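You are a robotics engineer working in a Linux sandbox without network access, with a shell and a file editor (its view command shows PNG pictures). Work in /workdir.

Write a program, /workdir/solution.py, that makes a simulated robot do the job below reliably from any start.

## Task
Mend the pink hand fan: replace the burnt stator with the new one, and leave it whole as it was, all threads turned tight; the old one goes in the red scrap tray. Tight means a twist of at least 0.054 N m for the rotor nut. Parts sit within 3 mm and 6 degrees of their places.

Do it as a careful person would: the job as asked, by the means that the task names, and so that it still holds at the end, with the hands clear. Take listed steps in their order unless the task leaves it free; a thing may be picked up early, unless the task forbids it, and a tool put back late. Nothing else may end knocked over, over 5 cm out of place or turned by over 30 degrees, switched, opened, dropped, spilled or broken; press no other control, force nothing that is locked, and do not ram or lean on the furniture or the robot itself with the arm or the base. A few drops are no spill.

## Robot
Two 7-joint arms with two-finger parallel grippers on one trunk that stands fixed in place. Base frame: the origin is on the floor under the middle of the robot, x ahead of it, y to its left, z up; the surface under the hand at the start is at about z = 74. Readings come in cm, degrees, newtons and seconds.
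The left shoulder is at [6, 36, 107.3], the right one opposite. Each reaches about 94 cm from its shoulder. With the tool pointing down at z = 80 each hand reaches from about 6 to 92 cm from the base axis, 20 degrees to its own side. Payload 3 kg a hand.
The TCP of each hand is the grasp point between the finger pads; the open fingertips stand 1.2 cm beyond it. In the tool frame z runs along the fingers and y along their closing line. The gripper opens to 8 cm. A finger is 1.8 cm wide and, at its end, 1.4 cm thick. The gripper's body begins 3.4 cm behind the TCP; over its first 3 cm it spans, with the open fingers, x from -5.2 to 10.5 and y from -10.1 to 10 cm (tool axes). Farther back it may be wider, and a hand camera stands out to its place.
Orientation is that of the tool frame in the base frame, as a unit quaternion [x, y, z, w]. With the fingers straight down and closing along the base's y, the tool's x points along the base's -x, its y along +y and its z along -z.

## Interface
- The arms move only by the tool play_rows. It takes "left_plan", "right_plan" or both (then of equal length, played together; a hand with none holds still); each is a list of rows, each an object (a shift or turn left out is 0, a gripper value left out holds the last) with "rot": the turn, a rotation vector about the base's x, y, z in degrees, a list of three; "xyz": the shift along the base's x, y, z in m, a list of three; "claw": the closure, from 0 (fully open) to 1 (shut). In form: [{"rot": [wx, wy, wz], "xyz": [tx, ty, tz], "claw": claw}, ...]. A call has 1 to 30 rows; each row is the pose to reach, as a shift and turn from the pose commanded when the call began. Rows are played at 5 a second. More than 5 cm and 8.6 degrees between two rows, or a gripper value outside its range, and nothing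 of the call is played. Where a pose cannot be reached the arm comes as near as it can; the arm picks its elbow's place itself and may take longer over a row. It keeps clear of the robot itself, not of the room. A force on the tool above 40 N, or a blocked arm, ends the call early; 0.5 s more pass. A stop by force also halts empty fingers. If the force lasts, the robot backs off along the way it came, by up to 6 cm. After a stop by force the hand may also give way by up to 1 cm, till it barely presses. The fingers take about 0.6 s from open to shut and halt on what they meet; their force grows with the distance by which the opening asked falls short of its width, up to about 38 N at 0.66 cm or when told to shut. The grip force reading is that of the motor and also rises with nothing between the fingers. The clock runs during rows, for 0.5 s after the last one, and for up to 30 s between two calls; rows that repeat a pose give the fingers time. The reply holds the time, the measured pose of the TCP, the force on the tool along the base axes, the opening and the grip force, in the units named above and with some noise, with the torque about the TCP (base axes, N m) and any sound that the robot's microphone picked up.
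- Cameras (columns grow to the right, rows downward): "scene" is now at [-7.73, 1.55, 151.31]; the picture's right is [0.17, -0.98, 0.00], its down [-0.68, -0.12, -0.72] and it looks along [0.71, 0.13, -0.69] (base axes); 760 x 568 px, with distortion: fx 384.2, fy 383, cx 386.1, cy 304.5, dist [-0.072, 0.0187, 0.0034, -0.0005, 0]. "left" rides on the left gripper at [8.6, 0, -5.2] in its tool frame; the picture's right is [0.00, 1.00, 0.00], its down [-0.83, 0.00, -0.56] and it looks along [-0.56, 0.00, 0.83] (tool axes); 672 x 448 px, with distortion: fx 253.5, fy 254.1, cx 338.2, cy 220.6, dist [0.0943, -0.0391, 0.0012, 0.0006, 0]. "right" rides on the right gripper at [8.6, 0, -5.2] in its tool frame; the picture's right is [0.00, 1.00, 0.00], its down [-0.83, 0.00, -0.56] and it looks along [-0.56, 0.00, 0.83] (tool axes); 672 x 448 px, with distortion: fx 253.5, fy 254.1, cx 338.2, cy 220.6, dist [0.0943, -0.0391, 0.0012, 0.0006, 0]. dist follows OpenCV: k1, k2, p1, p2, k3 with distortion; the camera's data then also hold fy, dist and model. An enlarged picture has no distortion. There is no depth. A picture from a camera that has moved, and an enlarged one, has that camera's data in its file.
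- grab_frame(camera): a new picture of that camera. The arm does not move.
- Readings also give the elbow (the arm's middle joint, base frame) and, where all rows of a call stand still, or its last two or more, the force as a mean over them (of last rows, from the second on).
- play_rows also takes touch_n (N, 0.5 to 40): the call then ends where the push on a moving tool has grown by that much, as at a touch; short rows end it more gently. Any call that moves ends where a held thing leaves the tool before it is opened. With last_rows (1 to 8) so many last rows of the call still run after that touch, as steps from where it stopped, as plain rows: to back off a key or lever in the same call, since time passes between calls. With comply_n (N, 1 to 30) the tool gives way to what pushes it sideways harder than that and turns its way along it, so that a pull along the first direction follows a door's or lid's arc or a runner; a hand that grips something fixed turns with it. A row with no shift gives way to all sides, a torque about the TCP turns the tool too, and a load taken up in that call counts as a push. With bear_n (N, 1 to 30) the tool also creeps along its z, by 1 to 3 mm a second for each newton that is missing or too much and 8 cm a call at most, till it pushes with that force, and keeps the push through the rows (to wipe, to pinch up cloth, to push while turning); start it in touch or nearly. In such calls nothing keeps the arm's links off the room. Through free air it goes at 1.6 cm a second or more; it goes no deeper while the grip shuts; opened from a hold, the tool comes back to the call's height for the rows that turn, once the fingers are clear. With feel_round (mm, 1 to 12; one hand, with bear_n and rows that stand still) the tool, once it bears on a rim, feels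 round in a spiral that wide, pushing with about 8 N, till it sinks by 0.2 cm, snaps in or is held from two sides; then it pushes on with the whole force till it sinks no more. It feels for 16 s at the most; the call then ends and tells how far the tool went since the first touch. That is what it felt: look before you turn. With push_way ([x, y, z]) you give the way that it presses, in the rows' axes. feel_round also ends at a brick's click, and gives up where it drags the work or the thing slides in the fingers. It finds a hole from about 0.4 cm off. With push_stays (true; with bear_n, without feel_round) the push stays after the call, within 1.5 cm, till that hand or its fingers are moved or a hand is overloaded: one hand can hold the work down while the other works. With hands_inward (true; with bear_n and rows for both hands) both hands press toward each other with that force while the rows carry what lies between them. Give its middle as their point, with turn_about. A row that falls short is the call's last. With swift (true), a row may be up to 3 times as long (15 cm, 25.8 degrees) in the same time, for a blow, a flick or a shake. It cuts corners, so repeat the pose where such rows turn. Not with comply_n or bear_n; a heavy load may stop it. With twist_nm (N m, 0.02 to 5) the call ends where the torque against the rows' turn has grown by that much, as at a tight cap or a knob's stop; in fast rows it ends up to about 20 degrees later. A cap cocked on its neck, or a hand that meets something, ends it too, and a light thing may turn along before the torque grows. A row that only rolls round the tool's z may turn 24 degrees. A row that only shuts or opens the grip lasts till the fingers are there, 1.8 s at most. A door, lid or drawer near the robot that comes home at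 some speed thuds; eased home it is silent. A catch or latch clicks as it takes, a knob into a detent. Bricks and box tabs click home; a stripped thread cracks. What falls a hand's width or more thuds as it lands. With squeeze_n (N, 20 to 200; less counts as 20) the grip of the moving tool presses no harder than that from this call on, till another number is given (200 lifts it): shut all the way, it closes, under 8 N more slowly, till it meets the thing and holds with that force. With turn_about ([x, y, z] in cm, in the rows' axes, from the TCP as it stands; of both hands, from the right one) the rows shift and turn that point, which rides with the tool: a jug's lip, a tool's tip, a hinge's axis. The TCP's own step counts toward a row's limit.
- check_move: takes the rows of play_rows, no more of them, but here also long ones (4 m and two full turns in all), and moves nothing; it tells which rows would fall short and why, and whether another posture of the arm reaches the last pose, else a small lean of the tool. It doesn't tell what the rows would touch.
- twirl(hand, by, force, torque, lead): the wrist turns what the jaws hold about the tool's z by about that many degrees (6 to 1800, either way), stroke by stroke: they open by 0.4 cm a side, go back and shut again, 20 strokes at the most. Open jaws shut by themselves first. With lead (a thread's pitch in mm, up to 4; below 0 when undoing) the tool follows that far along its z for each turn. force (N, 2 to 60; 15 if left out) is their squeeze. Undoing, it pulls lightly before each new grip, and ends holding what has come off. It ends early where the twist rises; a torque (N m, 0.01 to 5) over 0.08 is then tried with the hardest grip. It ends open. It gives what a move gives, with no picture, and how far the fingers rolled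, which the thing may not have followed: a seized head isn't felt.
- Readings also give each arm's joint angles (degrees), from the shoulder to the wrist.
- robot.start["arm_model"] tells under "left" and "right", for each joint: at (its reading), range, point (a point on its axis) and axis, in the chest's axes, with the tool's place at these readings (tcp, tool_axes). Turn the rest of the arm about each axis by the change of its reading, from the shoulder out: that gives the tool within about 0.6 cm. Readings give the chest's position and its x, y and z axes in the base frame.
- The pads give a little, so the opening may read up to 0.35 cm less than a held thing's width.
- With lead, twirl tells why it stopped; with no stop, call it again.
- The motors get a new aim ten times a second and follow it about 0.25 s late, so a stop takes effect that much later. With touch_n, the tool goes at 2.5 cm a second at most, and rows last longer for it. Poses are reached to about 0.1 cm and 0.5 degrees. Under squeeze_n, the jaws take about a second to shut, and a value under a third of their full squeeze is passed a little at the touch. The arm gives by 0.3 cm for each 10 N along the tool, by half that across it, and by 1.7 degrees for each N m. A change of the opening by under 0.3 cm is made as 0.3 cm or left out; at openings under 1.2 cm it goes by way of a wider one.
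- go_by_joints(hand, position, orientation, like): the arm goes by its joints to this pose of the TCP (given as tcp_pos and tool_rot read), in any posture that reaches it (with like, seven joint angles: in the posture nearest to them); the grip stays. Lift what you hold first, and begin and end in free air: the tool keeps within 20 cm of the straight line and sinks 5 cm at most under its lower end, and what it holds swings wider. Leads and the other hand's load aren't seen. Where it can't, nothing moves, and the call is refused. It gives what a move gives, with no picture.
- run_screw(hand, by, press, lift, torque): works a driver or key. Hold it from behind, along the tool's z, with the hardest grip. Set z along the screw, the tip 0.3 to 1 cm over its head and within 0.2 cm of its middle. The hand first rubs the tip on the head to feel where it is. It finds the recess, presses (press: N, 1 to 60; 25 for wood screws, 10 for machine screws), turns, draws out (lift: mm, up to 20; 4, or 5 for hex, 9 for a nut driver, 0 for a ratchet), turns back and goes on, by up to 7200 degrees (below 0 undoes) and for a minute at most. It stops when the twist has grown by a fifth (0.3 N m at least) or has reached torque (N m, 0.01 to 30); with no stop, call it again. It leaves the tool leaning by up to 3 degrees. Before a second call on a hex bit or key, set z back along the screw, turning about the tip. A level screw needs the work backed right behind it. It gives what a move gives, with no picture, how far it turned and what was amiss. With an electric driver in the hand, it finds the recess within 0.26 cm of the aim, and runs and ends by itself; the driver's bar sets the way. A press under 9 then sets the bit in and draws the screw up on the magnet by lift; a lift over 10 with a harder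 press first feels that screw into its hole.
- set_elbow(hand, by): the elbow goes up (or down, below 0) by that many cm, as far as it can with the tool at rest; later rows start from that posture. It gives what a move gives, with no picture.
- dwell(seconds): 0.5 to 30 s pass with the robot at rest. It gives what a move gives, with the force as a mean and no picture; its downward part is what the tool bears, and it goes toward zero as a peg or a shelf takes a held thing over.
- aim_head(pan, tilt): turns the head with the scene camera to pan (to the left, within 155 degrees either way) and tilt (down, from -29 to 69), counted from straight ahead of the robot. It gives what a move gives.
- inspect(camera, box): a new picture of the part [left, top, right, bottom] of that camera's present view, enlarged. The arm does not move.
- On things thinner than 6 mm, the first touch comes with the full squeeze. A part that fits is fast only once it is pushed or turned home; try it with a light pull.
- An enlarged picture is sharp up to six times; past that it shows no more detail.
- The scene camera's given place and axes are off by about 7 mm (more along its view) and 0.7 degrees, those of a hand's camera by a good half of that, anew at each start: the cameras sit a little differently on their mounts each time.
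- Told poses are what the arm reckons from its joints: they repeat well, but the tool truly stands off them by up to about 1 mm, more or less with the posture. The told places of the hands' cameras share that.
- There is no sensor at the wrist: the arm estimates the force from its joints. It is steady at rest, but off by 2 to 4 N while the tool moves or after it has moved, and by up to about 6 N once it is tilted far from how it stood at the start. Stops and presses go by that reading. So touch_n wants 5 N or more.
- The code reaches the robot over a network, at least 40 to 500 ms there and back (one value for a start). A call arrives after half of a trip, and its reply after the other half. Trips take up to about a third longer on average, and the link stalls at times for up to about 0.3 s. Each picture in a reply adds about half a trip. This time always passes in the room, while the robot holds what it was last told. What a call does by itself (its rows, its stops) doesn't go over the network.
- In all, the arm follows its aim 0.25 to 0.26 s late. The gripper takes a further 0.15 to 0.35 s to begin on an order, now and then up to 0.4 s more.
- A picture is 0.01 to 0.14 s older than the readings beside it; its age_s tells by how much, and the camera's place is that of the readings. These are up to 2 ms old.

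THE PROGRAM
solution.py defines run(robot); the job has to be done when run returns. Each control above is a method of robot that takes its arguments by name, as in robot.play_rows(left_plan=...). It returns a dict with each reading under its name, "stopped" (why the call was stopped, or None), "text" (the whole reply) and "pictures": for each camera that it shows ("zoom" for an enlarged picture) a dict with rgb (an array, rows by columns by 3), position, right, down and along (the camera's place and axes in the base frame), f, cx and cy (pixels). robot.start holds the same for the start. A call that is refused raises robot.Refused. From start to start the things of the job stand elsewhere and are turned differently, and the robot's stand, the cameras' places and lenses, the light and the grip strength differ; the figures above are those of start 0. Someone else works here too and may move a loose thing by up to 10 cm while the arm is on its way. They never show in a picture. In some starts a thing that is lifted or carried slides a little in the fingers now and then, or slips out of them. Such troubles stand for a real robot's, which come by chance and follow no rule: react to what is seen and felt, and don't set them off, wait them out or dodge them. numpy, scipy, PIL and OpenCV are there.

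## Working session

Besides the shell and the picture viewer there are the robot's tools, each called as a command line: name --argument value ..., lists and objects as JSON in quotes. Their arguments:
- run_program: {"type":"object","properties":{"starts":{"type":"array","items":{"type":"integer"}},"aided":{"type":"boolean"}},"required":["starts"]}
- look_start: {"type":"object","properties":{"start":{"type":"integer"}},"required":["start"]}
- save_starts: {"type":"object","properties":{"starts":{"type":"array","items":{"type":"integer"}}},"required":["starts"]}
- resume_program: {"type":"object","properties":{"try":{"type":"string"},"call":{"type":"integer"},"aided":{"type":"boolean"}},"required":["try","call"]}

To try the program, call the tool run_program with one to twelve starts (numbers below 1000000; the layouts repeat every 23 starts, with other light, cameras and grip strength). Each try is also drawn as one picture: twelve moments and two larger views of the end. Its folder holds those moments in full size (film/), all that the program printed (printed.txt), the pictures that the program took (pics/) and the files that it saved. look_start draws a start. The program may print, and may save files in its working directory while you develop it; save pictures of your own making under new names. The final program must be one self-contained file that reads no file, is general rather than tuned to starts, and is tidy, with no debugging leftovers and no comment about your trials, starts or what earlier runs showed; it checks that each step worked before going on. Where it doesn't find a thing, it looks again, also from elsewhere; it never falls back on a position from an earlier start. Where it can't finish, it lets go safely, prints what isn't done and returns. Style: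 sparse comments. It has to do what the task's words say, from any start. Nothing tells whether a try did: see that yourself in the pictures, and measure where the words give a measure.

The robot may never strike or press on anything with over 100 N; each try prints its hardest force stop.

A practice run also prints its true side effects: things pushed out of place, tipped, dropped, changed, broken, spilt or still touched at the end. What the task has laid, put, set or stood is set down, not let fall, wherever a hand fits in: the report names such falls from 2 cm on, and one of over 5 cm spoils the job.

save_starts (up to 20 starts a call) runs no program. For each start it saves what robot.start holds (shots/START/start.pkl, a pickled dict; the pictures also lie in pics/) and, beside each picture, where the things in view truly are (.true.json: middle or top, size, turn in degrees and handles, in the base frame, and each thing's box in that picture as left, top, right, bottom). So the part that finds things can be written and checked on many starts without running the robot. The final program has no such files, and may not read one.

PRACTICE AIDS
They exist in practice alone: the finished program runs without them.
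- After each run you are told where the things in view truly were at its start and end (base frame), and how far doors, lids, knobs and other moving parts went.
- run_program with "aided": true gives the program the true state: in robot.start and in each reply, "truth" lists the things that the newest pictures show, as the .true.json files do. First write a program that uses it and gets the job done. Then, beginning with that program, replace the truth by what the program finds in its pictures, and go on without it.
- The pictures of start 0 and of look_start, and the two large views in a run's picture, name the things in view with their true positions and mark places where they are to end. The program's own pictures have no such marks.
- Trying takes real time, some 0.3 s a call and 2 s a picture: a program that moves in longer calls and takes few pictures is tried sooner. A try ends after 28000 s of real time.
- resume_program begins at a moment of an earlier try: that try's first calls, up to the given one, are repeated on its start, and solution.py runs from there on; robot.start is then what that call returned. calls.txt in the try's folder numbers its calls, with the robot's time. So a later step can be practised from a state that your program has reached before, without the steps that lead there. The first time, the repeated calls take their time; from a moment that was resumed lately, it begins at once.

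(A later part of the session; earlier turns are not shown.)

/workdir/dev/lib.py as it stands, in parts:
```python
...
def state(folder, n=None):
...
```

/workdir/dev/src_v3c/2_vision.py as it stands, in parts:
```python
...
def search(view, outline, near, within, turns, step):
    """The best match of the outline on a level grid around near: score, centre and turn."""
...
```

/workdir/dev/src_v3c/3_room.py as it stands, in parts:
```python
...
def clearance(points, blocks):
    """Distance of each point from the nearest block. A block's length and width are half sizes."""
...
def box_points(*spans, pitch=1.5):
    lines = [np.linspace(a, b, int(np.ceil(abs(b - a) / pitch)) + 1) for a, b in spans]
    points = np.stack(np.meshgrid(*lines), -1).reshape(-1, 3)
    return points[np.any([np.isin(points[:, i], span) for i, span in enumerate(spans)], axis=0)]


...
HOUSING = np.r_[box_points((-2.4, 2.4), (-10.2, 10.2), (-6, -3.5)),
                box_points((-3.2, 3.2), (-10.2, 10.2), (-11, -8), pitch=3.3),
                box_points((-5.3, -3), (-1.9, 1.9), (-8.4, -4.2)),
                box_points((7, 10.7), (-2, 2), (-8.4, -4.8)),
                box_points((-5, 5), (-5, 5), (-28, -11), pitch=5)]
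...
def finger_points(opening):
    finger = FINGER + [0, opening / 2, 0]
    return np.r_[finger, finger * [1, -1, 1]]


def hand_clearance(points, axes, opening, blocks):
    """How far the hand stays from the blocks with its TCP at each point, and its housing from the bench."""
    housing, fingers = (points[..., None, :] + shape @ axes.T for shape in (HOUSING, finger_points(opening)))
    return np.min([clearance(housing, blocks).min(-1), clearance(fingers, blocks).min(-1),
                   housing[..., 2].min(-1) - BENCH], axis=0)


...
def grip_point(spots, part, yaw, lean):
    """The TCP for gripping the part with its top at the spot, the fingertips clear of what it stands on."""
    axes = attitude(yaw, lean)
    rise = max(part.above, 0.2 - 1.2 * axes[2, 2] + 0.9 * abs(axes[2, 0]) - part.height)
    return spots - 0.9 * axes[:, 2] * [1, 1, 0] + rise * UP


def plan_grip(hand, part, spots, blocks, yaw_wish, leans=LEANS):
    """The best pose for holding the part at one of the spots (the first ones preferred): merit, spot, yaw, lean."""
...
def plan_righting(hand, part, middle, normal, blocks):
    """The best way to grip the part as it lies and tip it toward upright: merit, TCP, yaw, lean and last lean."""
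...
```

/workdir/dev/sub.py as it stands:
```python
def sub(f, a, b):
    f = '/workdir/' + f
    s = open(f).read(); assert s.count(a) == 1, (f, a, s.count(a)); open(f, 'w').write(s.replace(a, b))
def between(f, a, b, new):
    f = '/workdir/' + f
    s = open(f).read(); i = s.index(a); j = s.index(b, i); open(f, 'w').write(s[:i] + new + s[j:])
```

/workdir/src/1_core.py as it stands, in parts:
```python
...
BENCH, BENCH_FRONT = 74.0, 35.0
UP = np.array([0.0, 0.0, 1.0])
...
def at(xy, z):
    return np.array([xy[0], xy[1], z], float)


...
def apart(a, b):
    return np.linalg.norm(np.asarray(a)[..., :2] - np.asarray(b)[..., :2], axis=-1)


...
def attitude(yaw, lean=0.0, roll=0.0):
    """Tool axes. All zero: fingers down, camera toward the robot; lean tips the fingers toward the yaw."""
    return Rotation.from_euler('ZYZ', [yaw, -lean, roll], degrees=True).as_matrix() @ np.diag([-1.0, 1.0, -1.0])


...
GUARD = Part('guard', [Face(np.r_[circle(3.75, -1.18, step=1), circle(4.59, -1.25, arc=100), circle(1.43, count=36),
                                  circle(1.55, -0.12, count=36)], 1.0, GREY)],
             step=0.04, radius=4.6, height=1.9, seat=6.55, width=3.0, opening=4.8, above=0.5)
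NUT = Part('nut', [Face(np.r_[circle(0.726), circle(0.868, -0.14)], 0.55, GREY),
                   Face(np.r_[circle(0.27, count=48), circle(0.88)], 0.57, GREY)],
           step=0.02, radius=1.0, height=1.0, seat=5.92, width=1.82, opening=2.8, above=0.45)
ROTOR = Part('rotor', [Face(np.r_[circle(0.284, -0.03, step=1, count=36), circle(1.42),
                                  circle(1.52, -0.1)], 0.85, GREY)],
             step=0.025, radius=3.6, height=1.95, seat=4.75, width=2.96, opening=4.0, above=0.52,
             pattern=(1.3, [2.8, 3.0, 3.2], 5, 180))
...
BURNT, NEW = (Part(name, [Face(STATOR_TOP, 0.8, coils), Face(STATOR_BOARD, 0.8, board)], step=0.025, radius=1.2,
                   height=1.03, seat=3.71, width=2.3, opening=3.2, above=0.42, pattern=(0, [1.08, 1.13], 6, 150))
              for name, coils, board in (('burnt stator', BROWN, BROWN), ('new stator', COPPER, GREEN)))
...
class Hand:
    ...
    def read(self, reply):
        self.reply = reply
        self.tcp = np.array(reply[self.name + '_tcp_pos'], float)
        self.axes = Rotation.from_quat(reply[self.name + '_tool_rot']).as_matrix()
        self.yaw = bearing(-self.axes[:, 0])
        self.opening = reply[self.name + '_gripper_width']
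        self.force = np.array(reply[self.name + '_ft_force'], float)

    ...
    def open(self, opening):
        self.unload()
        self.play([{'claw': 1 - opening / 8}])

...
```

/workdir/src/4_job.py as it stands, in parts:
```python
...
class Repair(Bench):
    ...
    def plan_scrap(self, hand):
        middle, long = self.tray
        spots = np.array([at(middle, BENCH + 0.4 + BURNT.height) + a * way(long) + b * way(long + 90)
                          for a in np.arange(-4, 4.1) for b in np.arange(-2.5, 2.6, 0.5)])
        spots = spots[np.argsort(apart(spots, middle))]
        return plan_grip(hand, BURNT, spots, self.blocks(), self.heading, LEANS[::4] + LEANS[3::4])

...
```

run_program --starts '[173,181,184,186,188,175]' --aided true

```text
start 173: the program ran to its end; ended at 632 s after 337 calls; force stops 0; side effects: none; picture: runs/056_start173/film.png
truly, at the start (base frame, cm): new stator middle [82.4, 27.4, 74.6], turned 87.0 degrees; white rotor middle [79.2, 16.0, 77.8], turned -90.0 degrees; front guard middle [79.0, 16.0, 79.6], turned -90.0 degrees; rework scrap top [77.0, -9.0, 74.4], turned -90.0 degrees; red scrap tray middle [77.0, -9.0, 75.5], turned -90.0 degrees; pink hand fan middle [74.8, 16.0, 77.2], turned -90.0 degrees; spare part peg middle [73.0, 33.0, 74.6], turned -90.0 degrees
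truly, at the end (base frame, cm): white rotor middle [79.1, 16.0, 77.8], turned -90.0 degrees; rotor nut middle [78.9, 16.0, 79.4], turned 111.0 degrees; front guard middle [78.9, 16.0, 79.6], turned -90.0 degrees; burnt stator middle [76.3, -9.0, 74.9], turned -89.0 degrees; rework scrap top [77.0, -9.0, 74.4], turned -90.0 degrees; spare part peg middle [73.0, 33.0, 74.6], turned -90.0 degrees
The fan is mended.

start 181: the program ran to its end; ended at 940 s after 458 calls; force stops 0; side effects: none; picture: runs/056_start181/film.png
truly, at the start (base frame, cm): new stator middle [62.7, 13.8, 74.6], turned -85.0 degrees; white rotor middle [74.2, 1.0, 77.8], turned -90.0 degrees; front guard middle [74.0, 1.0, 79.6], turned -90.0 degrees; rework scrap top [72.0, -24.0, 74.4], turned -90.0 degrees; spare part peg middle [68.0, 18.0, 74.6], turned -90.0 degrees; pink hand fan middle [69.8, 1.0, 77.2], turned -90.0 degrees; red scrap tray middle [72.0, -24.0, 75.5], turned -90.0 degrees
truly, at the end (base frame, cm): new stator middle [73.8, 1.1, 77.2], turned -149.0 degrees; white rotor middle [74.0, 1.1, 77.8], turned -90.0 degrees; rotor nut middle [73.8, 1.1, 79.4], turned 114.0 degrees; front guard middle [73.8, 1.1, 79.6], turned -90.0 degrees; burnt stator middle [71.9, -24.2, 74.9], turned 166.0 degrees; rework scrap top [72.0, -24.0, 74.4], turned -90.0 degrees; red scrap tray middle [72.0, -24.0, 75.5], turned -90.0 degrees; spare part peg middle [68.0, 18.0, 74.6], turned -90.0 degrees
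Trying again: the burnt stator slipped out of the fingers.
Trying again: the burnt stator slipped out of the fingers.
The fan is mended.

start 184: the program ran to its end; ended at 716 s after 348 calls; force stops 0; side effects: none; picture: runs/056_start184/film.png
truly, at the start (base frame, cm): new stator middle [55.9, 39.3, 74.6], turned -10.0 degrees; white rotor middle [74.2, 16.0, 77.8], turned -90.0 degrees; front guard middle [74.0, 16.0, 79.6], turned -90.0 degrees; rework scrap top [72.0, -9.0, 74.4], turned -90.0 degrees; red scrap tray middle [72.0, -9.0, 75.5], turned -90.0 degrees; spare part peg middle [68.0, 33.0, 74.6], turned -90.0 degrees; pink hand fan middle [69.9, 16.0, 77.2], turned -90.0 degrees; leaflet middle [94.7, 7.0, 87.3], turned -92.0 degrees
truly, at the end (base frame, cm): white rotor middle [74.2, 16.0, 77.8], turned -90.0 degrees; front guard middle [74.0, 16.0, 79.6], turned -90.0 degrees; burnt stator middle [71.6, -9.0, 74.9], turned -89.0 degrees; rework scrap top [72.0, -9.0, 74.4], turned -90.0 degrees; spare part peg middle [68.0, 33.0, 74.6], turned -90.0 degrees; pink hand fan middle [69.9, 16.0, 77.2], turned -90.0 degrees
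The fan is mended.

start 186: the program ran to its end; ended at 663 s after 245 calls; force stops 0; side effects: none; picture: runs/056_start186/film.png
truly, at the start (base frame, cm): new stator middle [89.5, 10.0, 74.6], turned -126.0 degrees; white rotor middle [79.2, 16.0, 77.8], turned -90.0 degrees; front guard middle [79.0, 16.0, 79.6], turned -90.0 degrees; rework scrap top [77.0, -9.0, 74.4], turned -90.0 degrees; red scrap tray middle [77.0, -9.0, 75.5], turned -90.0 degrees; pink hand fan middle [74.8, 16.0, 77.2], turned -90.0 degrees; spare part peg middle [73.0, 33.0, 74.6], turned -90.0 degrees
truly, at the end (base frame, cm): new stator middle [89.8, 16.1, 74.6], turned -122.0 degrees; white rotor middle [75.1, 43.8, 75.0], turned -90.0 degrees; rotor nut middle [66.8, 3.9, 74.5], turned 92.0 degrees; front guard middle [60.9, 31.9, 75.0], turned -90.0 degrees; burnt stator middle [76.2, -9.0, 74.9], turned -90.0 degrees; rework scrap top [77.0, -9.0, 74.4], turned -90.0 degrees; spare part peg middle [73.0, 33.0, 74.6], turned -90.0 degrees
Stopped: the new stator will not stand upright. Not done: fit the new stator; true up the new stator; fit the rotor; screw on the nut; true up the rotor; tighten the nut; snap on the guard.

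start 188: the program ran to its end; ended at 677 s after 358 calls; force stops 0; side effects: none; picture: runs/056_start188/film.png
truly, at the start (base frame, cm): new stator middle [71.0, -6.4, 74.6], turned 40.0 degrees; white rotor middle [69.2, 6.0, 77.8], turned -90.0 degrees; front guard middle [69.0, 6.0, 79.6], turned -90.0 degrees; rework scrap top [67.0, -19.0, 74.4], turned -90.0 degrees; red scrap tray middle [67.0, -19.0, 75.5], turned -90.0 degrees; spare part peg middle [63.0, 23.0, 74.6], turned -90.0 degrees; pink hand fan middle [64.8, 6.0, 77.2], turned -90.0 degrees; leaflet middle [92.3, 11.1, 87.3], turned -92.0 degrees
truly, at the end (base frame, cm): white rotor middle [69.1, 5.8, 77.8], turned -91.0 degrees; rotor nut middle [68.9, 5.8, 79.4], turned 128.0 degrees; front guard middle [68.9, 5.8, 79.6], turned -89.0 degrees; burnt stator middle [66.4, -19.2, 74.9], turned -104.0 degrees; rework scrap top [67.0, -19.0, 74.4], turned -90.0 degrees; spare part peg middle [63.0, 23.0, 74.6], turned -90.0 degrees; red scrap tray middle [67.0, -19.0, 75.5], turned -90.0 degrees
The fan is mended.

start 175: the program ran to its end; ended at 694 s after 332 calls; force stops 0; side effects: none; picture: runs/056_start175/film.png
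truly, at the start (base frame, cm): new stator middle [42.6, -0.5, 74.6], turned 147.0 degrees; white rotor middle [64.2, -4.0, 77.8], turned -90.0 degrees; front guard middle [64.0, -4.0, 79.6], turned -90.0 degrees; rework scrap top [62.0, -29.0, 74.4], turned -90.0 degrees; spare part peg middle [58.0, 13.0, 74.6], turned -90.0 degrees; leaflet middle [86.3, 3.2, 87.3], turned -102.0 degrees; red scrap tray middle [62.0, -29.0, 75.5], turned -90.0 degrees; pink hand fan middle [59.8, -4.0, 77.2], turned -90.0 degrees
truly, at the end (base frame, cm): white rotor middle [64.0, -4.1, 77.8], turned -90.0 degrees; front guard middle [63.8, -4.1, 79.6], turned -90.0 degrees; burnt stator middle [62.0, -29.0, 74.9], turned -90.0 degrees; rework scrap top [62.0, -29.0, 74.4], turned -90.0 degrees; red scrap tray middle [62.0, -29.0, 75.5], turned -90.0 degrees; spare part peg middle [58.0, 13.0, 74.6], turned -90.0 degrees
The fan is mended.
```

```bash
cd /workdir; grep -n "bring new" runs/056_start186/log.txt | head -2; awk '/bring new/{f=1} f' runs/056_start186/log.txt | cut -c1-210 | head -90
```

```text
79:[ 128  300.8]  bring new stator 60
[ 128  300.8]  bring new stator 60
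[ 131  306.3]    rim <[78.76 15.83 78.99] share 0.98 score 0.77>
[ 131  306.3]   = find_axis <[78.76 15.83 78.99] share 0.98 score 0.77> [78.76 15.83 78.99] true [74.7 15.9 79.6] yaw -90.0 tilt 0
[ 131  306.3]   fetch left new stator
[ 131  306.3]    pick left new stator -175.43 -34
[ 135  318.9]     = sight <[88.96  9.92 75.03] share 0.02 score -0.01> new stator true [89.8  16.1  75.15] yaw -122.0 tilt 0
[ 135  318.9]     seek new stator [89.45  9.93 75.03]
[ 135  318.9]      scour new stator [89.45  9.93 75.03] ()
[ 139  332.1]       unexplained view [85.65 22.53 74.52]
[ 139  332.1]       = unexplained False 
[ 139  332.1]       unexplained view [85.65  9.33 74.52]
[ 139  332.1]       = unexplained False 
[ 139  332.1]       unexplained view [89.65 16.33 74.52]
[ 139  332.1]       = unexplained True 
[ 139  332.1]       identify new stator [89.65 16.33 75.03] 1.50
[ 141  335.1]        = sight <[89.78 16.   75.04] share 0.79 score 0.64> new stator true [89.8  16.1  75.15] yaw -122.0 tilt 0
[ 141  335.1]       = identify (0.79, [89.78 16.   74.52], [0. 0. 1.]) true [89.8  16.1  75.15] yaw -122.0 tilt 0
[ 141  335.1]      = scour ([89.78 16.   74.52], [0. 0. 1.]) 
[ 141  335.1]    = pick False 
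[ 141  335.1]    pick left new stator -5.43 22
[ 144  341.6]     = sight <[89.79 16.04 75.05] share 0.48 score 0.45> new stator true [89.8  16.1  75.15] yaw -122.0 tilt 0
[ 144  341.6]        bearing 6 -2.5 true [89.8  16.1  75.15] yaw -122.0 tilt 0
[ 146  346.2]       ! stopped in row 6 (left hand): touch  [89.39, 16.04, 78.49] [-0.7, 0.3, -0.4]
[ 147  347.6]    = pick False 
[ 147  347.6]    pick left new stator -5.43 22
[ 150  351.6]     = sight <[89.77 16.04 75.04] share 0.46 score 0.43> new stator true [89.8  16.1  75.15] yaw -122.0 tilt 0
[ 150  351.6]        bearing 6 -2.3 true [89.8  16.1  75.15] yaw -122.0 tilt 0
[ 152  356.4]       ! stopped in row 7 (left hand): touch  [89.44, 16.06, 78.25] [-1.1, -1.3, -2.8]
[ 153  358.0]    = pick False 
[ 153  358.0]    pick left new stator -5.43 22
[ 156  362.0]     = sight <[89.81 16.05 75.03] share 0.29 score 0.17> new stator true [89.8  16.1  75.15] yaw -122.0 tilt 0
[ 156  362.0]     seek new stator [89.77 16.04 75.03]
[ 156  362.0]      scour new stator [89.77 16.04 75.03] ()
[ 159  367.1]       unexplained view [85.57 22.44 74.52]
[ 159  367.1]       = unexplained False 
[ 159  367.1]       unexplained view [90.17 16.04 74.52]
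[ 159  367.1]       = unexplained True 
[ 159  367.1]       identify new stator [90.17 16.04 75.03] 1.50
[ 161  370.0]        = sight <[89.79 15.99 75.04] share 0.79 score 0.63> new stator true [89.8  16.1  75.15] yaw -122.0 tilt 0
[ 161  370.0]       = identify (0.79, [89.79 15.99 74.52], [0. 0. 1.]) true [89.8  16.1  75.15] yaw -122.0 tilt 0
[ 161  370.0]      = scour ([89.79 15.99 74.52], [0. 0. 1.]) 
[ 161  370.0]      set_upright new stator [89.79 15.99 74.52] [0. 0. 1.]
[ 161  370.0]       righting left (-4.65, [89.15 16.1  75.21], -190.00, -25, -25.00)
[ 161  370.0]       righting right (-341.76, [89.78 15.99 75.73], 210.00, -30, -30.00)
[ 165  390.5]         ! stopped in row 16 (left hand): touch  [89.18, 16.14, 77.13] [-1.1, 0.3, -1.1]
[ 166  391.9]      = set_upright [89.79 15.99 74.52] 
[ 166  391.9]      scour new stator [89.79 15.99 74.52] ()
[ 170  404.5]       unexplained view [85.59 22.39 74.52]
[ 170  404.5]       = unexplained False 
[ 170  404.5]       unexplained view [85.39  9.39 74.52]
[ 170  404.5]       = unexplained False 
[ 170  404.5]       unexplained view [89.99 16.19 74.52]
[ 170  404.5]       = unexplained True 
[ 170  404.5]       identify new stator [89.99 16.19 75.03] 1.50
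[ 172  407.3]        = sight <[89.76 16.01 75.04] share 0.79 score 0.65> new stator true [89.8  16.1  75.15] yaw -122.0 tilt 0
[ 172  407.3]       = identify (0.79, [89.76 16.01 74.52], [0. 0. 1.]) true [89.8  16.1  75.15] yaw -122.0 tilt 0
[ 172  407.3]      = scour ([89.76 16.01 74.52], [0. 0. 1.]) 
[ 172  407.3]      set_upright new stator [89.76 16.01 74.52] [0. 0. 1.]
[ 172  407.3]       righting left (-4.67, [89.12 16.13 75.21], -190.00, -25, -25.00)
[ 172  407.3]       righting right (-341.44, [89.76 16.01 75.73], 210.00, -30, -30.00)
[ 176  427.7]         ! stopped in row 15 (left hand): touch  [89.14, 16.17, 77.17] [-2.4, -0.6, -0.9]
[ 177  429.1]      = set_upright [89.76 16.01 74.52] 
[ 177  429.1]      scour new stator [89.76 16.01 74.52] ()
[ 181  441.9]       unexplained view [85.56 22.41 74.52]
[ 181  441.9]       = unexplained False 
[ 181  441.9]       unexplained view [85.56  9.21 74.52]
[ 181  441.9]       = unexplained False 
[ 181  441.9]       unexplained view [89.96 16.01 74.52]
[ 181  441.9]       = unexplained True 
[ 181  441.9]       identify new stator [89.96 16.01 75.03] 1.50
[ 183  444.7]        = sight <[89.78 16.   75.04] share 0.81 score 0.63> new stator true [89.8  16.1  75.15] yaw -122.0 tilt 0
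[ 183  444.7]       = identify (0.81, [89.78 16.   74.52], [0. 0. 1.]) true [89.8  16.1  75.15] yaw -122.0 tilt 0
[ 183  444.7]      = scour ([89.78 16.   74.52], [0. 0. 1.]) 
[ 183  444.7]      set_upright new stator [89.78 16.   74.52] [0. 0. 1.]
[ 183  444.7]       righting left (-4.64, [89.13 16.11 75.21], -190.00, -25, -25.00)
[ 183  444.7]       righting right (-341.44, [89.77 16.   75.73], 210.00, -30, -30.00)
[ 187  464.8]         ! stopped in row 14 (left hand): touch  [89.16, 16.16, 77.17] [-0.4, 0.0, 1.3]
[ 188  466.2]      = set_upright [89.78 16.   74.52] 
[ 188  466.2]      scour new stator [89.78 16.   74.52] ()
[ 192  479.3]       unexplained view [85.58 22.4  74.52]
[ 192  479.3]       = unexplained False 
[ 192  479.3]       unexplained view [85.38  9.4  74.52]
[ 192  479.3]       = unexplained False 
[ 192  479.3]       unexplained view [89.98 16.   74.52]
[ 192  479.3]       = unexplained True 
[ 192  479.3]       identify new stator [89.98 16.   75.03] 1.50
[ 194  482.1]        = sight <[89.79 16.   75.04] share 0.82 score 0.65> new stator true [89.8  16.1  75.15] yaw -122.0 tilt 0
[ 194  482.1]       = identify (0.82, [89.79 16.   74.52], [0. 0. 1.]) true [89.8  16.1  75.15] yaw -122.0 tilt 0
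[ 194  482.1]      = scour ([89.79 16.   74.52], [0. 0. 1.]) 
[ 194  482.1]      set_upright new stator [89.79 16.   74.52] [0. 0. 1.]
```

```bash
cd /workdir; for s in 173 181 184 188 175; do echo == $s; awk '/true_up/{f=1} /bring|tighten_nut/{f=0} f&&/bearing|true_up|raised|!/' runs/056_start$s/log.txt | cut -c1-150; grep FINAL runs/056_start$s/log.txt | cut -c1-220; done
```

```text
== 173
[ 151  313.5] true_up new stator
[ 155  316.6]     bearing 6 -20.7 true [79.   16.   77.75] yaw 39.0 tilt 0
[ 165  329.3]     bearing 6 29.7 true [79.   16.   77.75] yaw 30.0 tilt 0
[ 238  464.8] true_up rotor
[ 241  471.7]     bearing 5 -11.2 true [79.1 16.  78.8] yaw -100.0 tilt 0
[ 250  483.5]     bearing 5 -1.1 true [79.1 16.  78.8] yaw -90.0 tilt 0
[ 337  631.6] FINAL front gua [ 0.   0.  79.6] 0 t0 | rotor nut [ 0.   0.  79.4] 201 t0 | white rot [ 0.2  0.  77.8] 0 t0 | burnt sta [ -2.6 -25.   74.9] 1 t0 | new stato [ 0.   0.  77.2] 120 t0
== 181
[ 272  630.3] true_up new stator
[ 276  633.4]     bearing 6 -20.3 true [74.    1.   77.75] yaw -140.0 tilt 0
[ 286  645.9]     bearing 6 -29.7 true [74.    1.   77.75] yaw -150.0 tilt 0
[ 359  775.8] true_up rotor
[ 362  782.9]     bearing 5 11.4 true [74.   1.1 78.8] yaw -78.0 tilt 0
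[ 371  794.4]     bearing 5 -0.8 true [74.   1.  78.8] yaw -90.0 tilt 0
[ 458  940.2] FINAL front gua [-0.1  0.  79.6] 0 t0 | rotor nut [-0.1  0.  79.4] 204 t0 | white rot [ 0.1  0.  77.8] 0 t0 | burnt sta [ -2.  -25.3  74.9] 256 t0 | new stato [-0.1  0.  77.2] -59 t0
== 184
[ 151  346.3] true_up new stator
[ 155  350.0]     bearing 6 -20.5 true [74.1  16.1  77.75] yaw -20.0 tilt 0
[ 165  364.8]     bearing 6 -29.1 true [74.1  16.1  77.75] yaw -30.0 tilt 0
[ 238  512.6] true_up rotor
[ 241  519.9]     bearing 5 -6.5 true [74.2 16.  78.8] yaw -95.0 tilt 0
[ 250  532.3]     bearing 5 -0.9 true [74.2 16.  78.8] yaw -90.0 tilt 0
[ 348  716.2] FINAL front gua [-0.1  0.  79.6] 0 t0 | rotor nut [ 0.   0.  79.4] 225 t0 | white rot [ 0.1  0.  77.8] 0 t0 | burnt sta [ -2.5 -25.   74.9] 1 t0 | new stato [-0.1  0.  77.2] 59 t0
== 188
[ 151  316.0] true_up new stator
[ 155  319.7]     bearing 6 -19.9 true [68.9   5.8  77.75] yaw 101.0 tilt 0
[ 165  334.5]     bearing 6 -27.1 true [68.9   5.8  77.75] yaw 93.0 tilt 0
[ 254  497.4] true_up rotor
[ 257  504.3]     bearing 5 -12.3 true [69.   5.9 78.8] yaw -102.0 tilt 0
[ 266  516.4]     bearing 5 -0.9 true [69.   5.9 78.8] yaw -90.0 tilt 0
[ 358  677.2] FINAL front gua [ 0.1 -0.  79.6] 2 t0 | rotor nut [ 0.1 -0.  79.4] 219 t0 | white rot [ 0.3 -0.  77.8] 0 t0 | burnt sta [ -2.4 -25.   74.9] -13 t0 | new stato [-0.  -0.  77.2] 183 t0
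== 175
[ 152  349.8] true_up new stator
[ 156  353.6]     bearing 6 20.2 true [63.9  -4.2  77.75] yaw 139.0 tilt 0
[ 166  368.8]     bearing 6 29.7 true [63.8  -4.1  77.75] yaw 149.0 tilt 0
[ 241  527.7] true_up rotor
[ 244  531.5]     bearing 5 -15.3 true [63.9 -4.1 78.8] yaw -104.0 tilt 0
[ 253  544.9]     bearing 5 -1.1 true [63.9 -4.1 78.8] yaw -90.0 tilt 0
[ 332  693.4] FINAL front gua [ 0.  -0.1 79.6] 0 t0 | rotor nut [ 0.  -0.1 79.4] 7 t0 | white rot [ 0.2 -0.1 77.8] 0 t0 | burnt sta [ -1.8 -25.   74.9] 0 t0 | new stato [-0.   0.  77.2] 239 t0
```

```bash
cd /workdir; cat > dev/t35.py <<'EOF'
import glob,re,collections,numpy as np
G=collections.defaultdict(list)
for f in sorted(glob.glob('runs/0[45]*/log.txt')):
    ctx=''
    for l in open(f):
        m=re.match(r'\[.*?\] +([a-z_]+)\b',l)
        if m and m.group(1) not in('rim','pose','righting','bearing','raised','unexplained'): ctx=m.group(1)
        if '!' in l and 'touch' in l:
            a=re.findall(r'\[([-\d., ]+)\]',l)[-2:]
            try: p,F=[np.array(eval('['+x+']')) for x in a]
            except Exception: continue
            G[ctx].append((f[5:-8],p,F))
for k,v in G.items():
    fz=np.array([x[2][2] for x in v]); print(k,len(v),'Fz pct',np.percentile(fz,[0,2,10,50,90,100]).round(1))
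    for x in sorted(v,key=lambda x:x[2][2])[:7]: print('     ',*x)
EOF
python dev/t35.py | cut -c1-120
```

```text
 5 Fz pct [-0.5 -0.5 -0.3  0.7  1.2  1.4]
      041_start137 [69.87  6.41 81.07] [ 1.   0.7 -0.5]
      041_start137 [79.85 12.79 77.17] [1.2 0.  0.1]
      041_start137 [79.75 12.75 77.17] [1.1 1.  0.7]
      041_start137 [79.89 12.82 77.12] [0.8 0.5 0.8]
      040_start137 [61.27  2.9  79.68] [ 0.7 -0.9  1.4]
park 133 Fz pct [-1.8 -1.2 -0.7  0.5  2.3  4.7]
      053_start165 [52.9  21.9  76.52] [-1.5  1.  -1.8]
      056_start186 [74.82 43.82 76.53] [-0.8  0.9 -1.6]
      050_start147 [68.01  4.16 75.45] [ 1.3  0.5 -1.4]
      050_start145 [75.05 35.09 75.46] [-0.9 -0.2 -1.1]
      053_start156 [75.02 39.2  76.49] [-2.2 -1.1 -1.1]
      050_start147 [73.97 42.23 76.58] [ 1.   0.6 -0.9]
      053_start158 [76.01 15.1  75.45] [-0.4  0.5 -0.9]
set_upright 15 Fz pct [-1.4 -1.4 -1.3 -0.3  1.2  1.7]
      056_start186 [89.09 16.1  77.15] [-0.7  0.7 -1.4]
      056_start186 [89.18 16.19 77.15] [-2.   0.  -1.4]
      056_start186 [89.18 16.14 77.13] [-1.1  0.3 -1.1]
      056_start186 [89.14 16.17 77.17] [-2.4 -0.6 -0.9]
      045_start137 [70.86  5.33 79.4 ] [ 1.   1.8 -0.8]
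      056_start186 [89.12 16.18 77.17] [-1.1 -1.6 -0.7]
      046_start139 [ 62.48 -18.25  78.11] [ 1.8  1.4 -0.5]
take_hold 94 Fz pct [-3.9 -2.3 -1.1  0.8  3.6  5.6]
      056_start184 [65.31 16.25 79.71] [ 1.4 -1.1 -3.9]
      056_start184 [65.35 16.19 79.73] [ 0.7 -0.7 -2.6]
      056_start186 [70.21 16.07 79.67] [-0.4  3.3 -2.3]
      053_start157 [65.31  6.12 79.68] [ 2.1  2.1 -2.1]
      047_start147 [65.39 16.08 79.7 ] [ 2.4 -2.1 -1.9]
      046_start142 [60.03  5.92 79.71] [ 1.7 -0.2 -1.6]
      050_start147 [65.32 16.06 79.67] [ 1.8 -1.5 -1.6]
calibrate 1 Fz pct [1.3 1.3 1.3 1.3 1.3 1.3]
      046_start139 [ 61.83 -22.58  78.3 ] [-0.9  0.5  1.3]
slide_on 74 Fz pct [-2.  -1.3 -0.5  0.6  1.7  2.6]
      053_start165 [69.02  5.85 80.86] [-0.2  0.6 -2. ]
      053_start161 [73.84 15.81 80.23] [ 1.  -0.2 -1.4]
      053_start165 [69.06  5.86 78.06] [-1.1 -1.3 -1.2]
      053_start158 [73.88  1.08 80.79] [-1.5  0.7 -1.1]
      056_start184 [74.06 16.23 80.87] [-0.7 -2.3 -1. ]
      053_start156 [79.1  11.19 79.32] [-1.  -1.8 -0.7]
      053_start159 [73.92  5.83 78.08] [ 0.2  0.2 -0.7]
share 71 Fz pct [-2.8 -1.  -0.7  0.8  2.5  3. ]
      056_start186 [89.44 16.06 78.25] [-1.1 -1.3 -2.8]
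      056_start186 [76.01 -8.99 76.06] [-0.7 -0.1 -1. ]
      050_start147 [71.43 -8.84 75.86] [ 0.1  0.4 -0.9]
      053_start165 [68.95  5.71 81.92] [-1.5  1.5 -0.9]
      056_start184 [74.08 16.13 81.19] [-0.5 -2.6 -0.8]
      056_start184 [74.03 16.12 81.86] [-0.1  0.1 -0.8]
      050_start145 [78.77 11.02 81.42] [-3.2 -1.4 -0.7]
true 15 Fz pct [-1.5 -1.3 -0.6  0.6  1.6  2.3]
      053_start165 [ 66.48 -19.07  75.98] [-1.9  0.7 -1.5]
      053_start161 [71.01 -9.25 75.92] [ 1.5  0.7 -0.8]
      053_start160 [ 66.37 -18.84  75.85] [ 0.6 -0.6 -0.4]
      053_start156 [ 77.19 -13.76  76.28] [-1.  -1.4 -0.3]
      053_start166 [ 66.45 -18.8   75.85] [-0.7 -1.6  0.3]
      053_start167 [ 71.4  -13.89  75.81] [ 0.7 -0.8  0.4]
      053_start159 [ 71.95 -18.87  76.1 ] [0.8 1.1 0.5]
```

View /workdir/runs/056_start186/film.png

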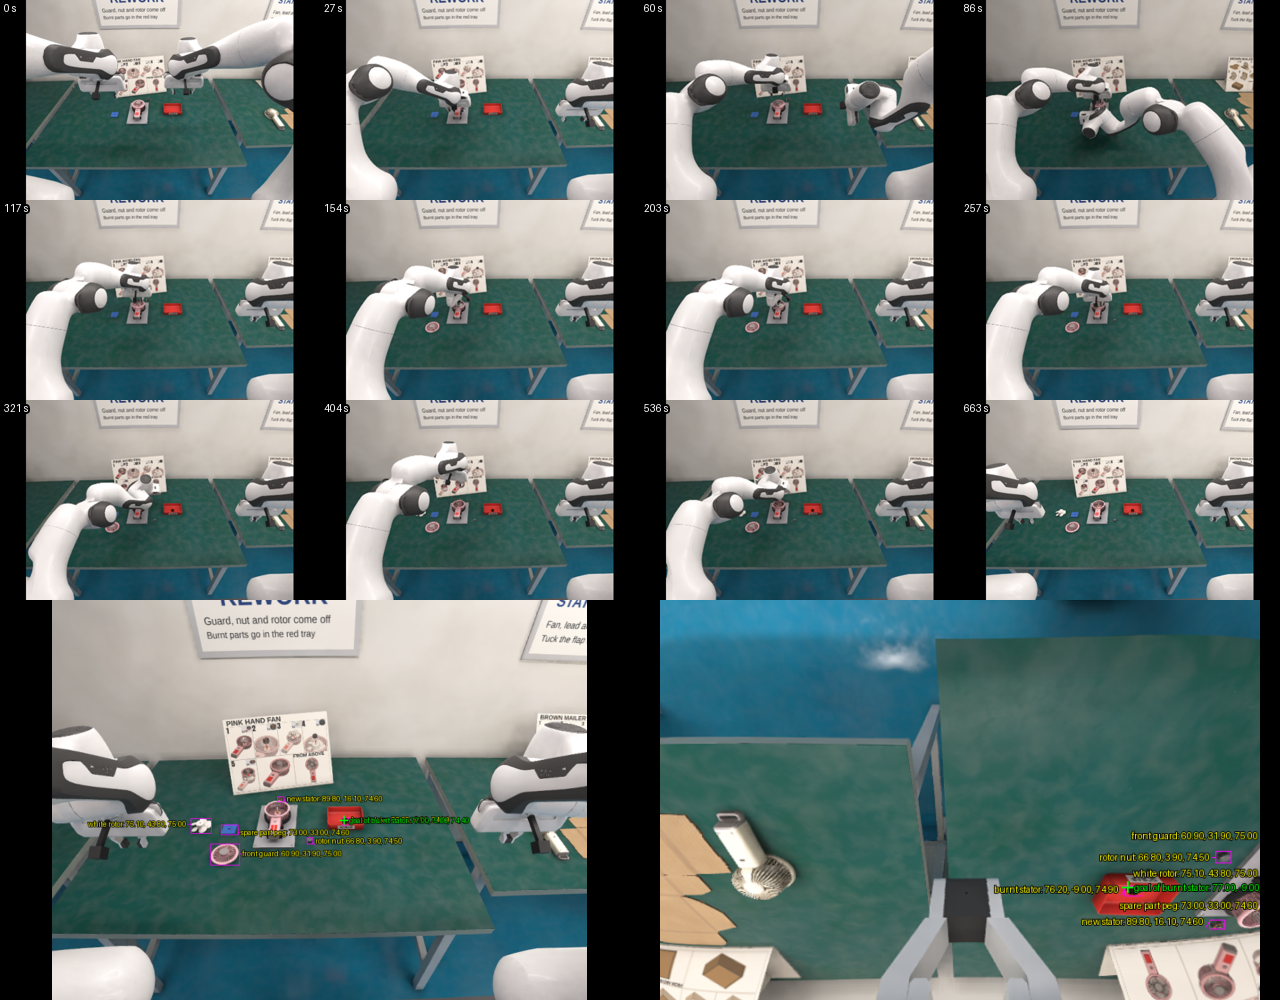

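```bash
cd /workdir; cat > dev/t36.py <<'EOF'
exec(open('/workdir/dev/lib.py').read())
job=state('056_start186',141)
blocks=job.blocks(without=NEW)
dense=np.r_[box_points((-2.4, 2.4), (-10.2, 10.2), (-6, -3.5),pitch=0.15),box_points((-5.3, -3), (-1.9, 1.9), (-8.4, -4.2),pitch=0.15),box_points((7, 10.7), (-2, 2), (-8.4, -4.8),pitch=0.15)]
for name,tcp,end,yaw,lean in (('pick',[89.39,16.04,78.49],grip_point(job.lies[NEW],NEW,-5.43,22),-5.43,22),('right',[89.16,16.16,77.17],np.array([89.15,16.1,75.21]),-190,-25)):
    ax=attitude(yaw,lean)
    print(name,'planner room at end',hand_clearance(end,ax,3.2,blocks))
    for dz in (1,0.5,0,-0.5):
        p=np.array(tcp)+dz*UP+dense@ax.T; c=clearance(p,blocks); print('  dz',dz,'dense room',c.min().round(2),p[c.argmin()],'r',apart(p[c.argmin()],job.axis).round(2))
print(job.fixed, job.tray)
EOF
python dev/t36.py
```

```text
pick planner room at end -0.12029253907221005
  dz 1 dense room 0.54 [78.287 15.83  80.209] r 0.47
  dz 0.5 dense room 0.07 [78.424 15.817 79.765] r 0.34
  dz 0 dense room -0.22 [78.697 15.791 79.376] r 0.08
  dz -0.5 dense room -0.22 [78.697 15.791 78.876] r 0.08
right planner room at end -0.14512971597486946
  dz 1 dense room 0.69 [82.808 18.022 79.737] r 4.6
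  dz 0.5 dense room 0.19 [82.808 18.022 79.237] r 4.6
  dz 0 dense room -0.31 [82.732 17.59  78.737] r 4.34
  dz -0.5 dense room -0.32 [82.637 17.755 78.499] r 4.33
[Block(centre=array([104.775,  27.429,  74.   ]), heading=np.float64(9.953866196659105), length=10, width=np.float64(33.857373411018614), top=101.0, radius=0.0, bore=0.0, slope=0.35), Block(centre=array([73.038, 32.992, 74.   ]), heading=90.0, length=2.6, width=2.6, top=74.5, radius=0.0, bore=0.0, slope=0.0), Block(centre=array([73.038, 32.992, 74.   ]), heading=0, length=0, width=0, top=75.2, radius=0.5, bore=0.0, slope=0.0)] (array([76.938, -9.008, 74.   ]), 90.0)
```

```bash
cd /workdir; python - <<'EOF'
exec(open('dev/sub.py').read())
sub('src/3_room.py','''    return np.min([clearance(housing, blocks).min(-1), clearance(fingers, blocks).min(-1),
''','''    # The housing's points lie far apart, so for them rings are filled and thin things thickened.
    stout = [b._replace(bore=0.0, radius=max(b.radius, 1.1 - min(b.length, b.width))) for b in blocks]
    return np.min([clearance(housing, stout).min(-1), clearance(fingers, blocks).min(-1),
''')
EOF
cat > dev/t37.py <<'EOF'
exec(open('/workdir/dev/lib.py').read())
from multiprocessing import Pool
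job=state(sys.argv[1],int(sys.argv[2]))
part={'new':NEW,'nut':NUT,'rotor':ROTOR,'guard':GUARD}[sys.argv[3]]
job.lies.pop(part,None)
blocks=job.blocks(without=part)
xs=np.arange(job.axis[0]+22,job.axis[0]-22,-2.); ys=np.arange(job.axis[1]+20,job.axis[1]-21,-2.)
def one(xy):
    top=at(xy,BENCH+part.height)
    if clearance(at(xy,BENCH+0.1),blocks)<part.radius: return '  # '
    m,_,yaw,lean=max((plan_grip(h,part,[top],blocks,job.heading) for h in job.hands),key=lambda p:p[0])
    if m==-np.inf or hand_clearance(grip_point(top,part,yaw,lean),attitude(yaw,lean),part.opening,blocks)<0.1:
        r=max(plan_righting(h,part,top-part.height/2*UP,UP,blocks)[0] for h in job.hands)
        return ('  X' if m==-np.inf else '  x')+('r' if r>-3 else 'q' if r>-30 else ' ')
    return f'{lean:4d}'
with Pool(os.cpu_count()) as p: out=p.map(one,[(x,y) for x in xs for y in ys])
print('   ',''.join(f'{y:4.0f}' for y in ys))
for i,x in enumerate(xs): print(f'{x:3.0f}',''.join(out[i*len(ys):(i+1)*len(ys)]))
EOF
nproc; time OMP_NUM_THREADS=1 python dev/t37.py 056_start186 141 new
```

```text
2
      36  34  32  30  28  26  24  22  20  18  16  14  12  10   8   6   4   2  -0  -2  -4
101   #   #   #   #   #   #   #   #   #   #   #   #   #   #   #   #   #   #   #   #   # 
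 99   #   #   #   #   #   #   #   #   #   #   #   #   #   #   #   #   #   #   #   #   X 
 97   #   #   #   #   #   #   #   #   #   #   #   #   #   #   X   X   X   X   X   X   X 
 95   #   #   #   #   #   #   #   #   X   X   X   X   X   X   X   X   X   X   X   X   X 
 93   #   #   #   28 -40 -40 -36 -36 -34 -36  Xq  X   X   X   X   X   X   X   X   X   X 
 91   18  18  18  20  20  20  22 -28 -24  xq  xq  Xq  xq -40  Xq  X   X   X   X   X   X 
 89   12  12  12  12  12  14  14 -16 -16  Xq  X   X   X   xq -30 -34 -40  X   X   X   X 
 87    4   6   6   6   6 -10  -8  #   #   #   #   #   #   #   22 -22  26  30 -34  xq -30
 85    0   0   0   0   0   0  #   #   #   #   #   #   #   #   #   xr  18  22  28 -20 -20
 83    0   0   0   0   0   0  #   #   #   #   #   #   #   #   #  -36  12  16  20  #   # 
 81    0   0   0   0   0   6  #   #   #   #   #   #   #   #   #    4   6  10  18  #   # 
 79    0   0   0   0   0   6  #   #   #   #   #   #   #   #   #   -6   0   4  12  #   # 
 77   #   #   #    0   0   0  #   #   #   #   #   #   #   #   #    0   0   0   0  #   # 
 75   #   #   #   #    0   0  #   #   #   #   #   #   #   #   #    0   0   0   0  #   # 
 73   #   #   #   #    0   0  #   #   #   #   #   #   #   #   #    0   0   0   0  #   # 
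 71   #   #   #   #    0   0  #   #   #   #   #   #   #   #   #    0   0   0   0  #   # 
 69    0   0   0   0   0   0  #   #   #   #   #   #   #   #   #    0  #    0   0   0   0
 67    0   0  #    0   0   0  #   #   #   #   #   #   #   #   #   #   #   #    0   0   0
 65   #   #   #   #   #    0  #   #   #   #   #   #   #   #   #    0  #    0   0   0   0
 63   #   #   #   #   #    0  #   #   #   #   #   #   #   #   #    0   0   0   0   0   0
 61   #   #   #   #   #    0   0   0   0   0   0   0   0   0   0   0   0   0   0   0   0
 59   #   #   #   #   #    0   0   0   0   0   0   0   0   0   0   0   0   0   0   0   0
real	1m55.973s
user	3m31.570s
sys	0m0.120s
```

```bash
cd /workdir; cat > dev/t38.py <<'EOF'
exec(open('/workdir/dev/lib.py').read())
new_hc=hand_clearance
def old_hc(points, axes, opening, blocks):
    housing, fingers = (points[..., None, :] + shape @ axes.T for shape in (HOUSING, finger_points(opening)))
    return np.min([clearance(housing, blocks).min(-1), clearance(fingers, blocks).min(-1), housing[..., 2].min(-1) - BENCH], axis=0)
seen={}
for f in sorted(glob.glob('/workdir/runs/0[345]*/log.txt'),reverse=True):
    d=f.split('/')[-2]; s=int(d.split('start')[1])
    txt=open(f).read()
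    m=re.search(r'\[ *(\d+) .*\] +bring new',txt); m2=re.search(r'\[ *(\d+) .*\] +scrap burnt',txt)
    if not m or not m2 or 'survey' not in txt or len(seen.get(s%23,[]))>=(3 if s%23==2 else 1): continue
    seen.setdefault(s%23,[]).append((d,int(m.group(1)),int(m2.group(1))))
for k in sorted(seen):
  for d,n,n2 in seen[k]:
    try: job=state(d,n); job2=state(d,n2)
    except Exception as e: print(k,d,'ERR',e); continue
    line=f'{k:2d} {d} {job.lies[NEW][:2].round(1)} '
    for hc in (old_hc,new_hc):
        hand_clearance=hc
        b=job.blocks(without=NEW)
        h,(m,_,yaw,lean)=max(((h,plan_grip(h,NEW,[job.lies[NEW]],b,job.heading)) for h in job.hands),key=lambda p:p[1][0]+(p[0] is job.worker))
        line+=f'| {h.name[0]} {m:5.2f} y{yaw:4.0f} l{lean:3d} room {new_hc(grip_point(job.lies[NEW],NEW,yaw,lean),attitude(yaw,lean),3.2,b):5.2f} '
        m,spot,yaw,lean=job2.plan_scrap(job2.worker)
        line+=f'S {m:5.2f} y{yaw:4.0f} l{lean:3d} '
    print(line)
hand_clearance=new_hc
job=state('056_start186',141)
print(plan_righting(job.worker,NEW,job.lies[NEW]-0.515*UP,UP,job.blocks(without=NEW)))
EOF
OMP_NUM_THREADS=1 python dev/t38.py
```

```text
 0 056_start184 [55.9 39.4] | l  0.00 y  -0 l  0 room  2.56 S -0.06 y  -0 l  0 | l  0.00 y  -0 l  0 room  2.56 S -0.06 y  -0 l  0 
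 1 053_start162 [51.6 24.5] | l  0.00 y   0 l  0 room  4.30 S -0.90 y   0 l 12 | l  0.00 y   0 l  0 room  4.30 S -0.90 y   0 l 12 
 2 056_start186 [89.5  9.9] | l -3.95 y-175 l-34 room  0.29 S -1.06 y  -0 l 16 | l -3.95 y-175 l-34 room  0.29 S -1.06 y  -0 l 16 
 2 053_start163 [89.5 10. ] | l -4.24 y-175 l-34 room  0.14 S -1.06 y  -0 l 16 | l -4.24 y-175 l-34 room  0.14 S -1.06 y  -0 l 16 
 2 046_start140 [89.5 10. ] | l -3.93 y-175 l-32 room  0.34 S -1.06 y  -0 l 16 | l -3.93 y-175 l-32 room  0.34 S -1.06 y  -0 l 16 
 3 053_start164 [81.6  7. ] | l -0.86 y -55 l  8 room  1.32 S  0.00 y  -0 l  0 | l -0.86 y -55 l  8 room  1.32 S  0.00 y  -0 l  0 
 4 056_start188 [71.  -6.4] | l -0.06 y -35 l  0 room  1.68 S -0.90 y -15 l  8 | l -0.06 y -35 l  0 room  1.68 S -0.90 y -15 l  8 
 5 053_start166 [46.7 23.4] | l  0.00 y   0 l  0 room  4.96 S -0.82 y -15 l  8 | l  0.00 y   0 l  0 room  4.96 S -0.82 y -15 l  8 
 6 053_start167 [70.2 -1.8] | l -0.07 y  45 l  0 room  1.62 S -0.93 y   0 l 12 | l -0.07 y  45 l  0 room  1.62 S -0.93 y   0 l 12 
 7 050_start145 [80.9 23.1] | l -0.06 y  35 l  0 room  1.32 S -2.37 y -15 l 28 | l -0.06 y  35 l  0 room  1.32 S -2.37 y -15 l 28 
 8 050_start146 [53.2 16.3] | l -0.12 y -74 l  0 room  1.42 S  0.00 y   1 l  0 | l -0.12 y -74 l  0 room  1.42 S  0.00 y   1 l  0 
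 9 050_start147 [78.4 33.8] | l  0.00 y  -0 l  0 room  2.85 S -0.03 y  -0 l  0 | l  0.00 y  -0 l  0 room  2.85 S -0.03 y  -0 l  0 
10 051_start148 [83.8 28.5] | l -1.32 y -60 l  0 room  0.69 S -1.06 y   0 l 16 | l -1.32 y -60 l  0 room  0.69 S -1.06 y   0 l 16 
11 051_start149 [70.7 25.5] | l  0.00 y   0 l  0 room  3.96 S -1.98 y -15 l 28 | l  0.00 y   0 l  0 room  3.96 S -1.98 y -15 l 28 
12 056_start173 [82.3 27.3] | l -0.06 y  35 l  0 room  1.30 S -1.06 y  -0 l 16 | l -0.06 y  35 l  0 room  1.30 S -1.06 y  -0 l 16 
13 051_start151 [73.2 13.3] | l -1.34 y   5 l  0 room  0.63 S  0.00 y  -0 l  0 | l -1.34 y   5 l  0 room  0.63 S  0.00 y  -0 l  0 
14 056_start175 [42.5 -0.5] | r  0.00 y   0 l  0 room  3.10 S  0.00 y   0 l  0 | r  0.00 y   0 l  0 room  3.10 S  0.00 y   0 l  0 
15 037_start130 [78.2 30. ] | l  0.00 y  -0 l  0 room  3.03 S  0.00 y  -0 l  0 | l  0.00 y  -0 l  0 room  3.03 S  0.00 y  -0 l  0 
16 037_start131 [64.  25.9] | l  0.00 y  -0 l  0 room  2.34 S -1.97 y -15 l 24 | l  0.00 y  -0 l  0 room  2.34 S -1.97 y -15 l 24 
17 051_start155 [68.5 22.9] | l  0.00 y  -0 l  0 room  3.76 S  0.00 y  -0 l  0 | l  0.00 y  -0 l  0 room  3.76 S  0.00 y  -0 l  0 
18 053_start156 [53.4 16.6] | l  0.00 y  -0 l  0 room  3.86 S -2.38 y -15 l 28 | l  0.00 y  -0 l  0 room  3.86 S -2.38 y -15 l 28 
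19 053_start157 [60.2 21.2] | l  0.00 y   0 l  0 room  2.13 S -1.83 y -15 l 24 | l  0.00 y   0 l  0 room  2.13 S -1.83 y -15 l 24 
20 056_start181 [62.7 13.9] | l -0.07 y  45 l  0 room  1.33 S -4.50 y -45 l 28 | l -0.07 y  45 l  0 room  1.33 S -4.50 y -45 l 28 
21 053_start159 [69.9 -3.4] | l -0.34 y -90 l  0 room  0.92 S -1.82 y -15 l 24 | l -0.75 y -85 l  0 room  1.00 S -1.82 y -15 l 24 
22 053_start160 [48.1  5.5] | l  0.00 y  -0 l  0 room  2.66 S -0.82 y -15 l  8 | l  0.00 y  -0 l  0 room  2.66 S -0.82 y -15 l  8 
(np.float64(-19.628417207273003), array([89.644, 16.113, 75.599]), np.float64(-40.0), 25, np.float64(25.0))
```

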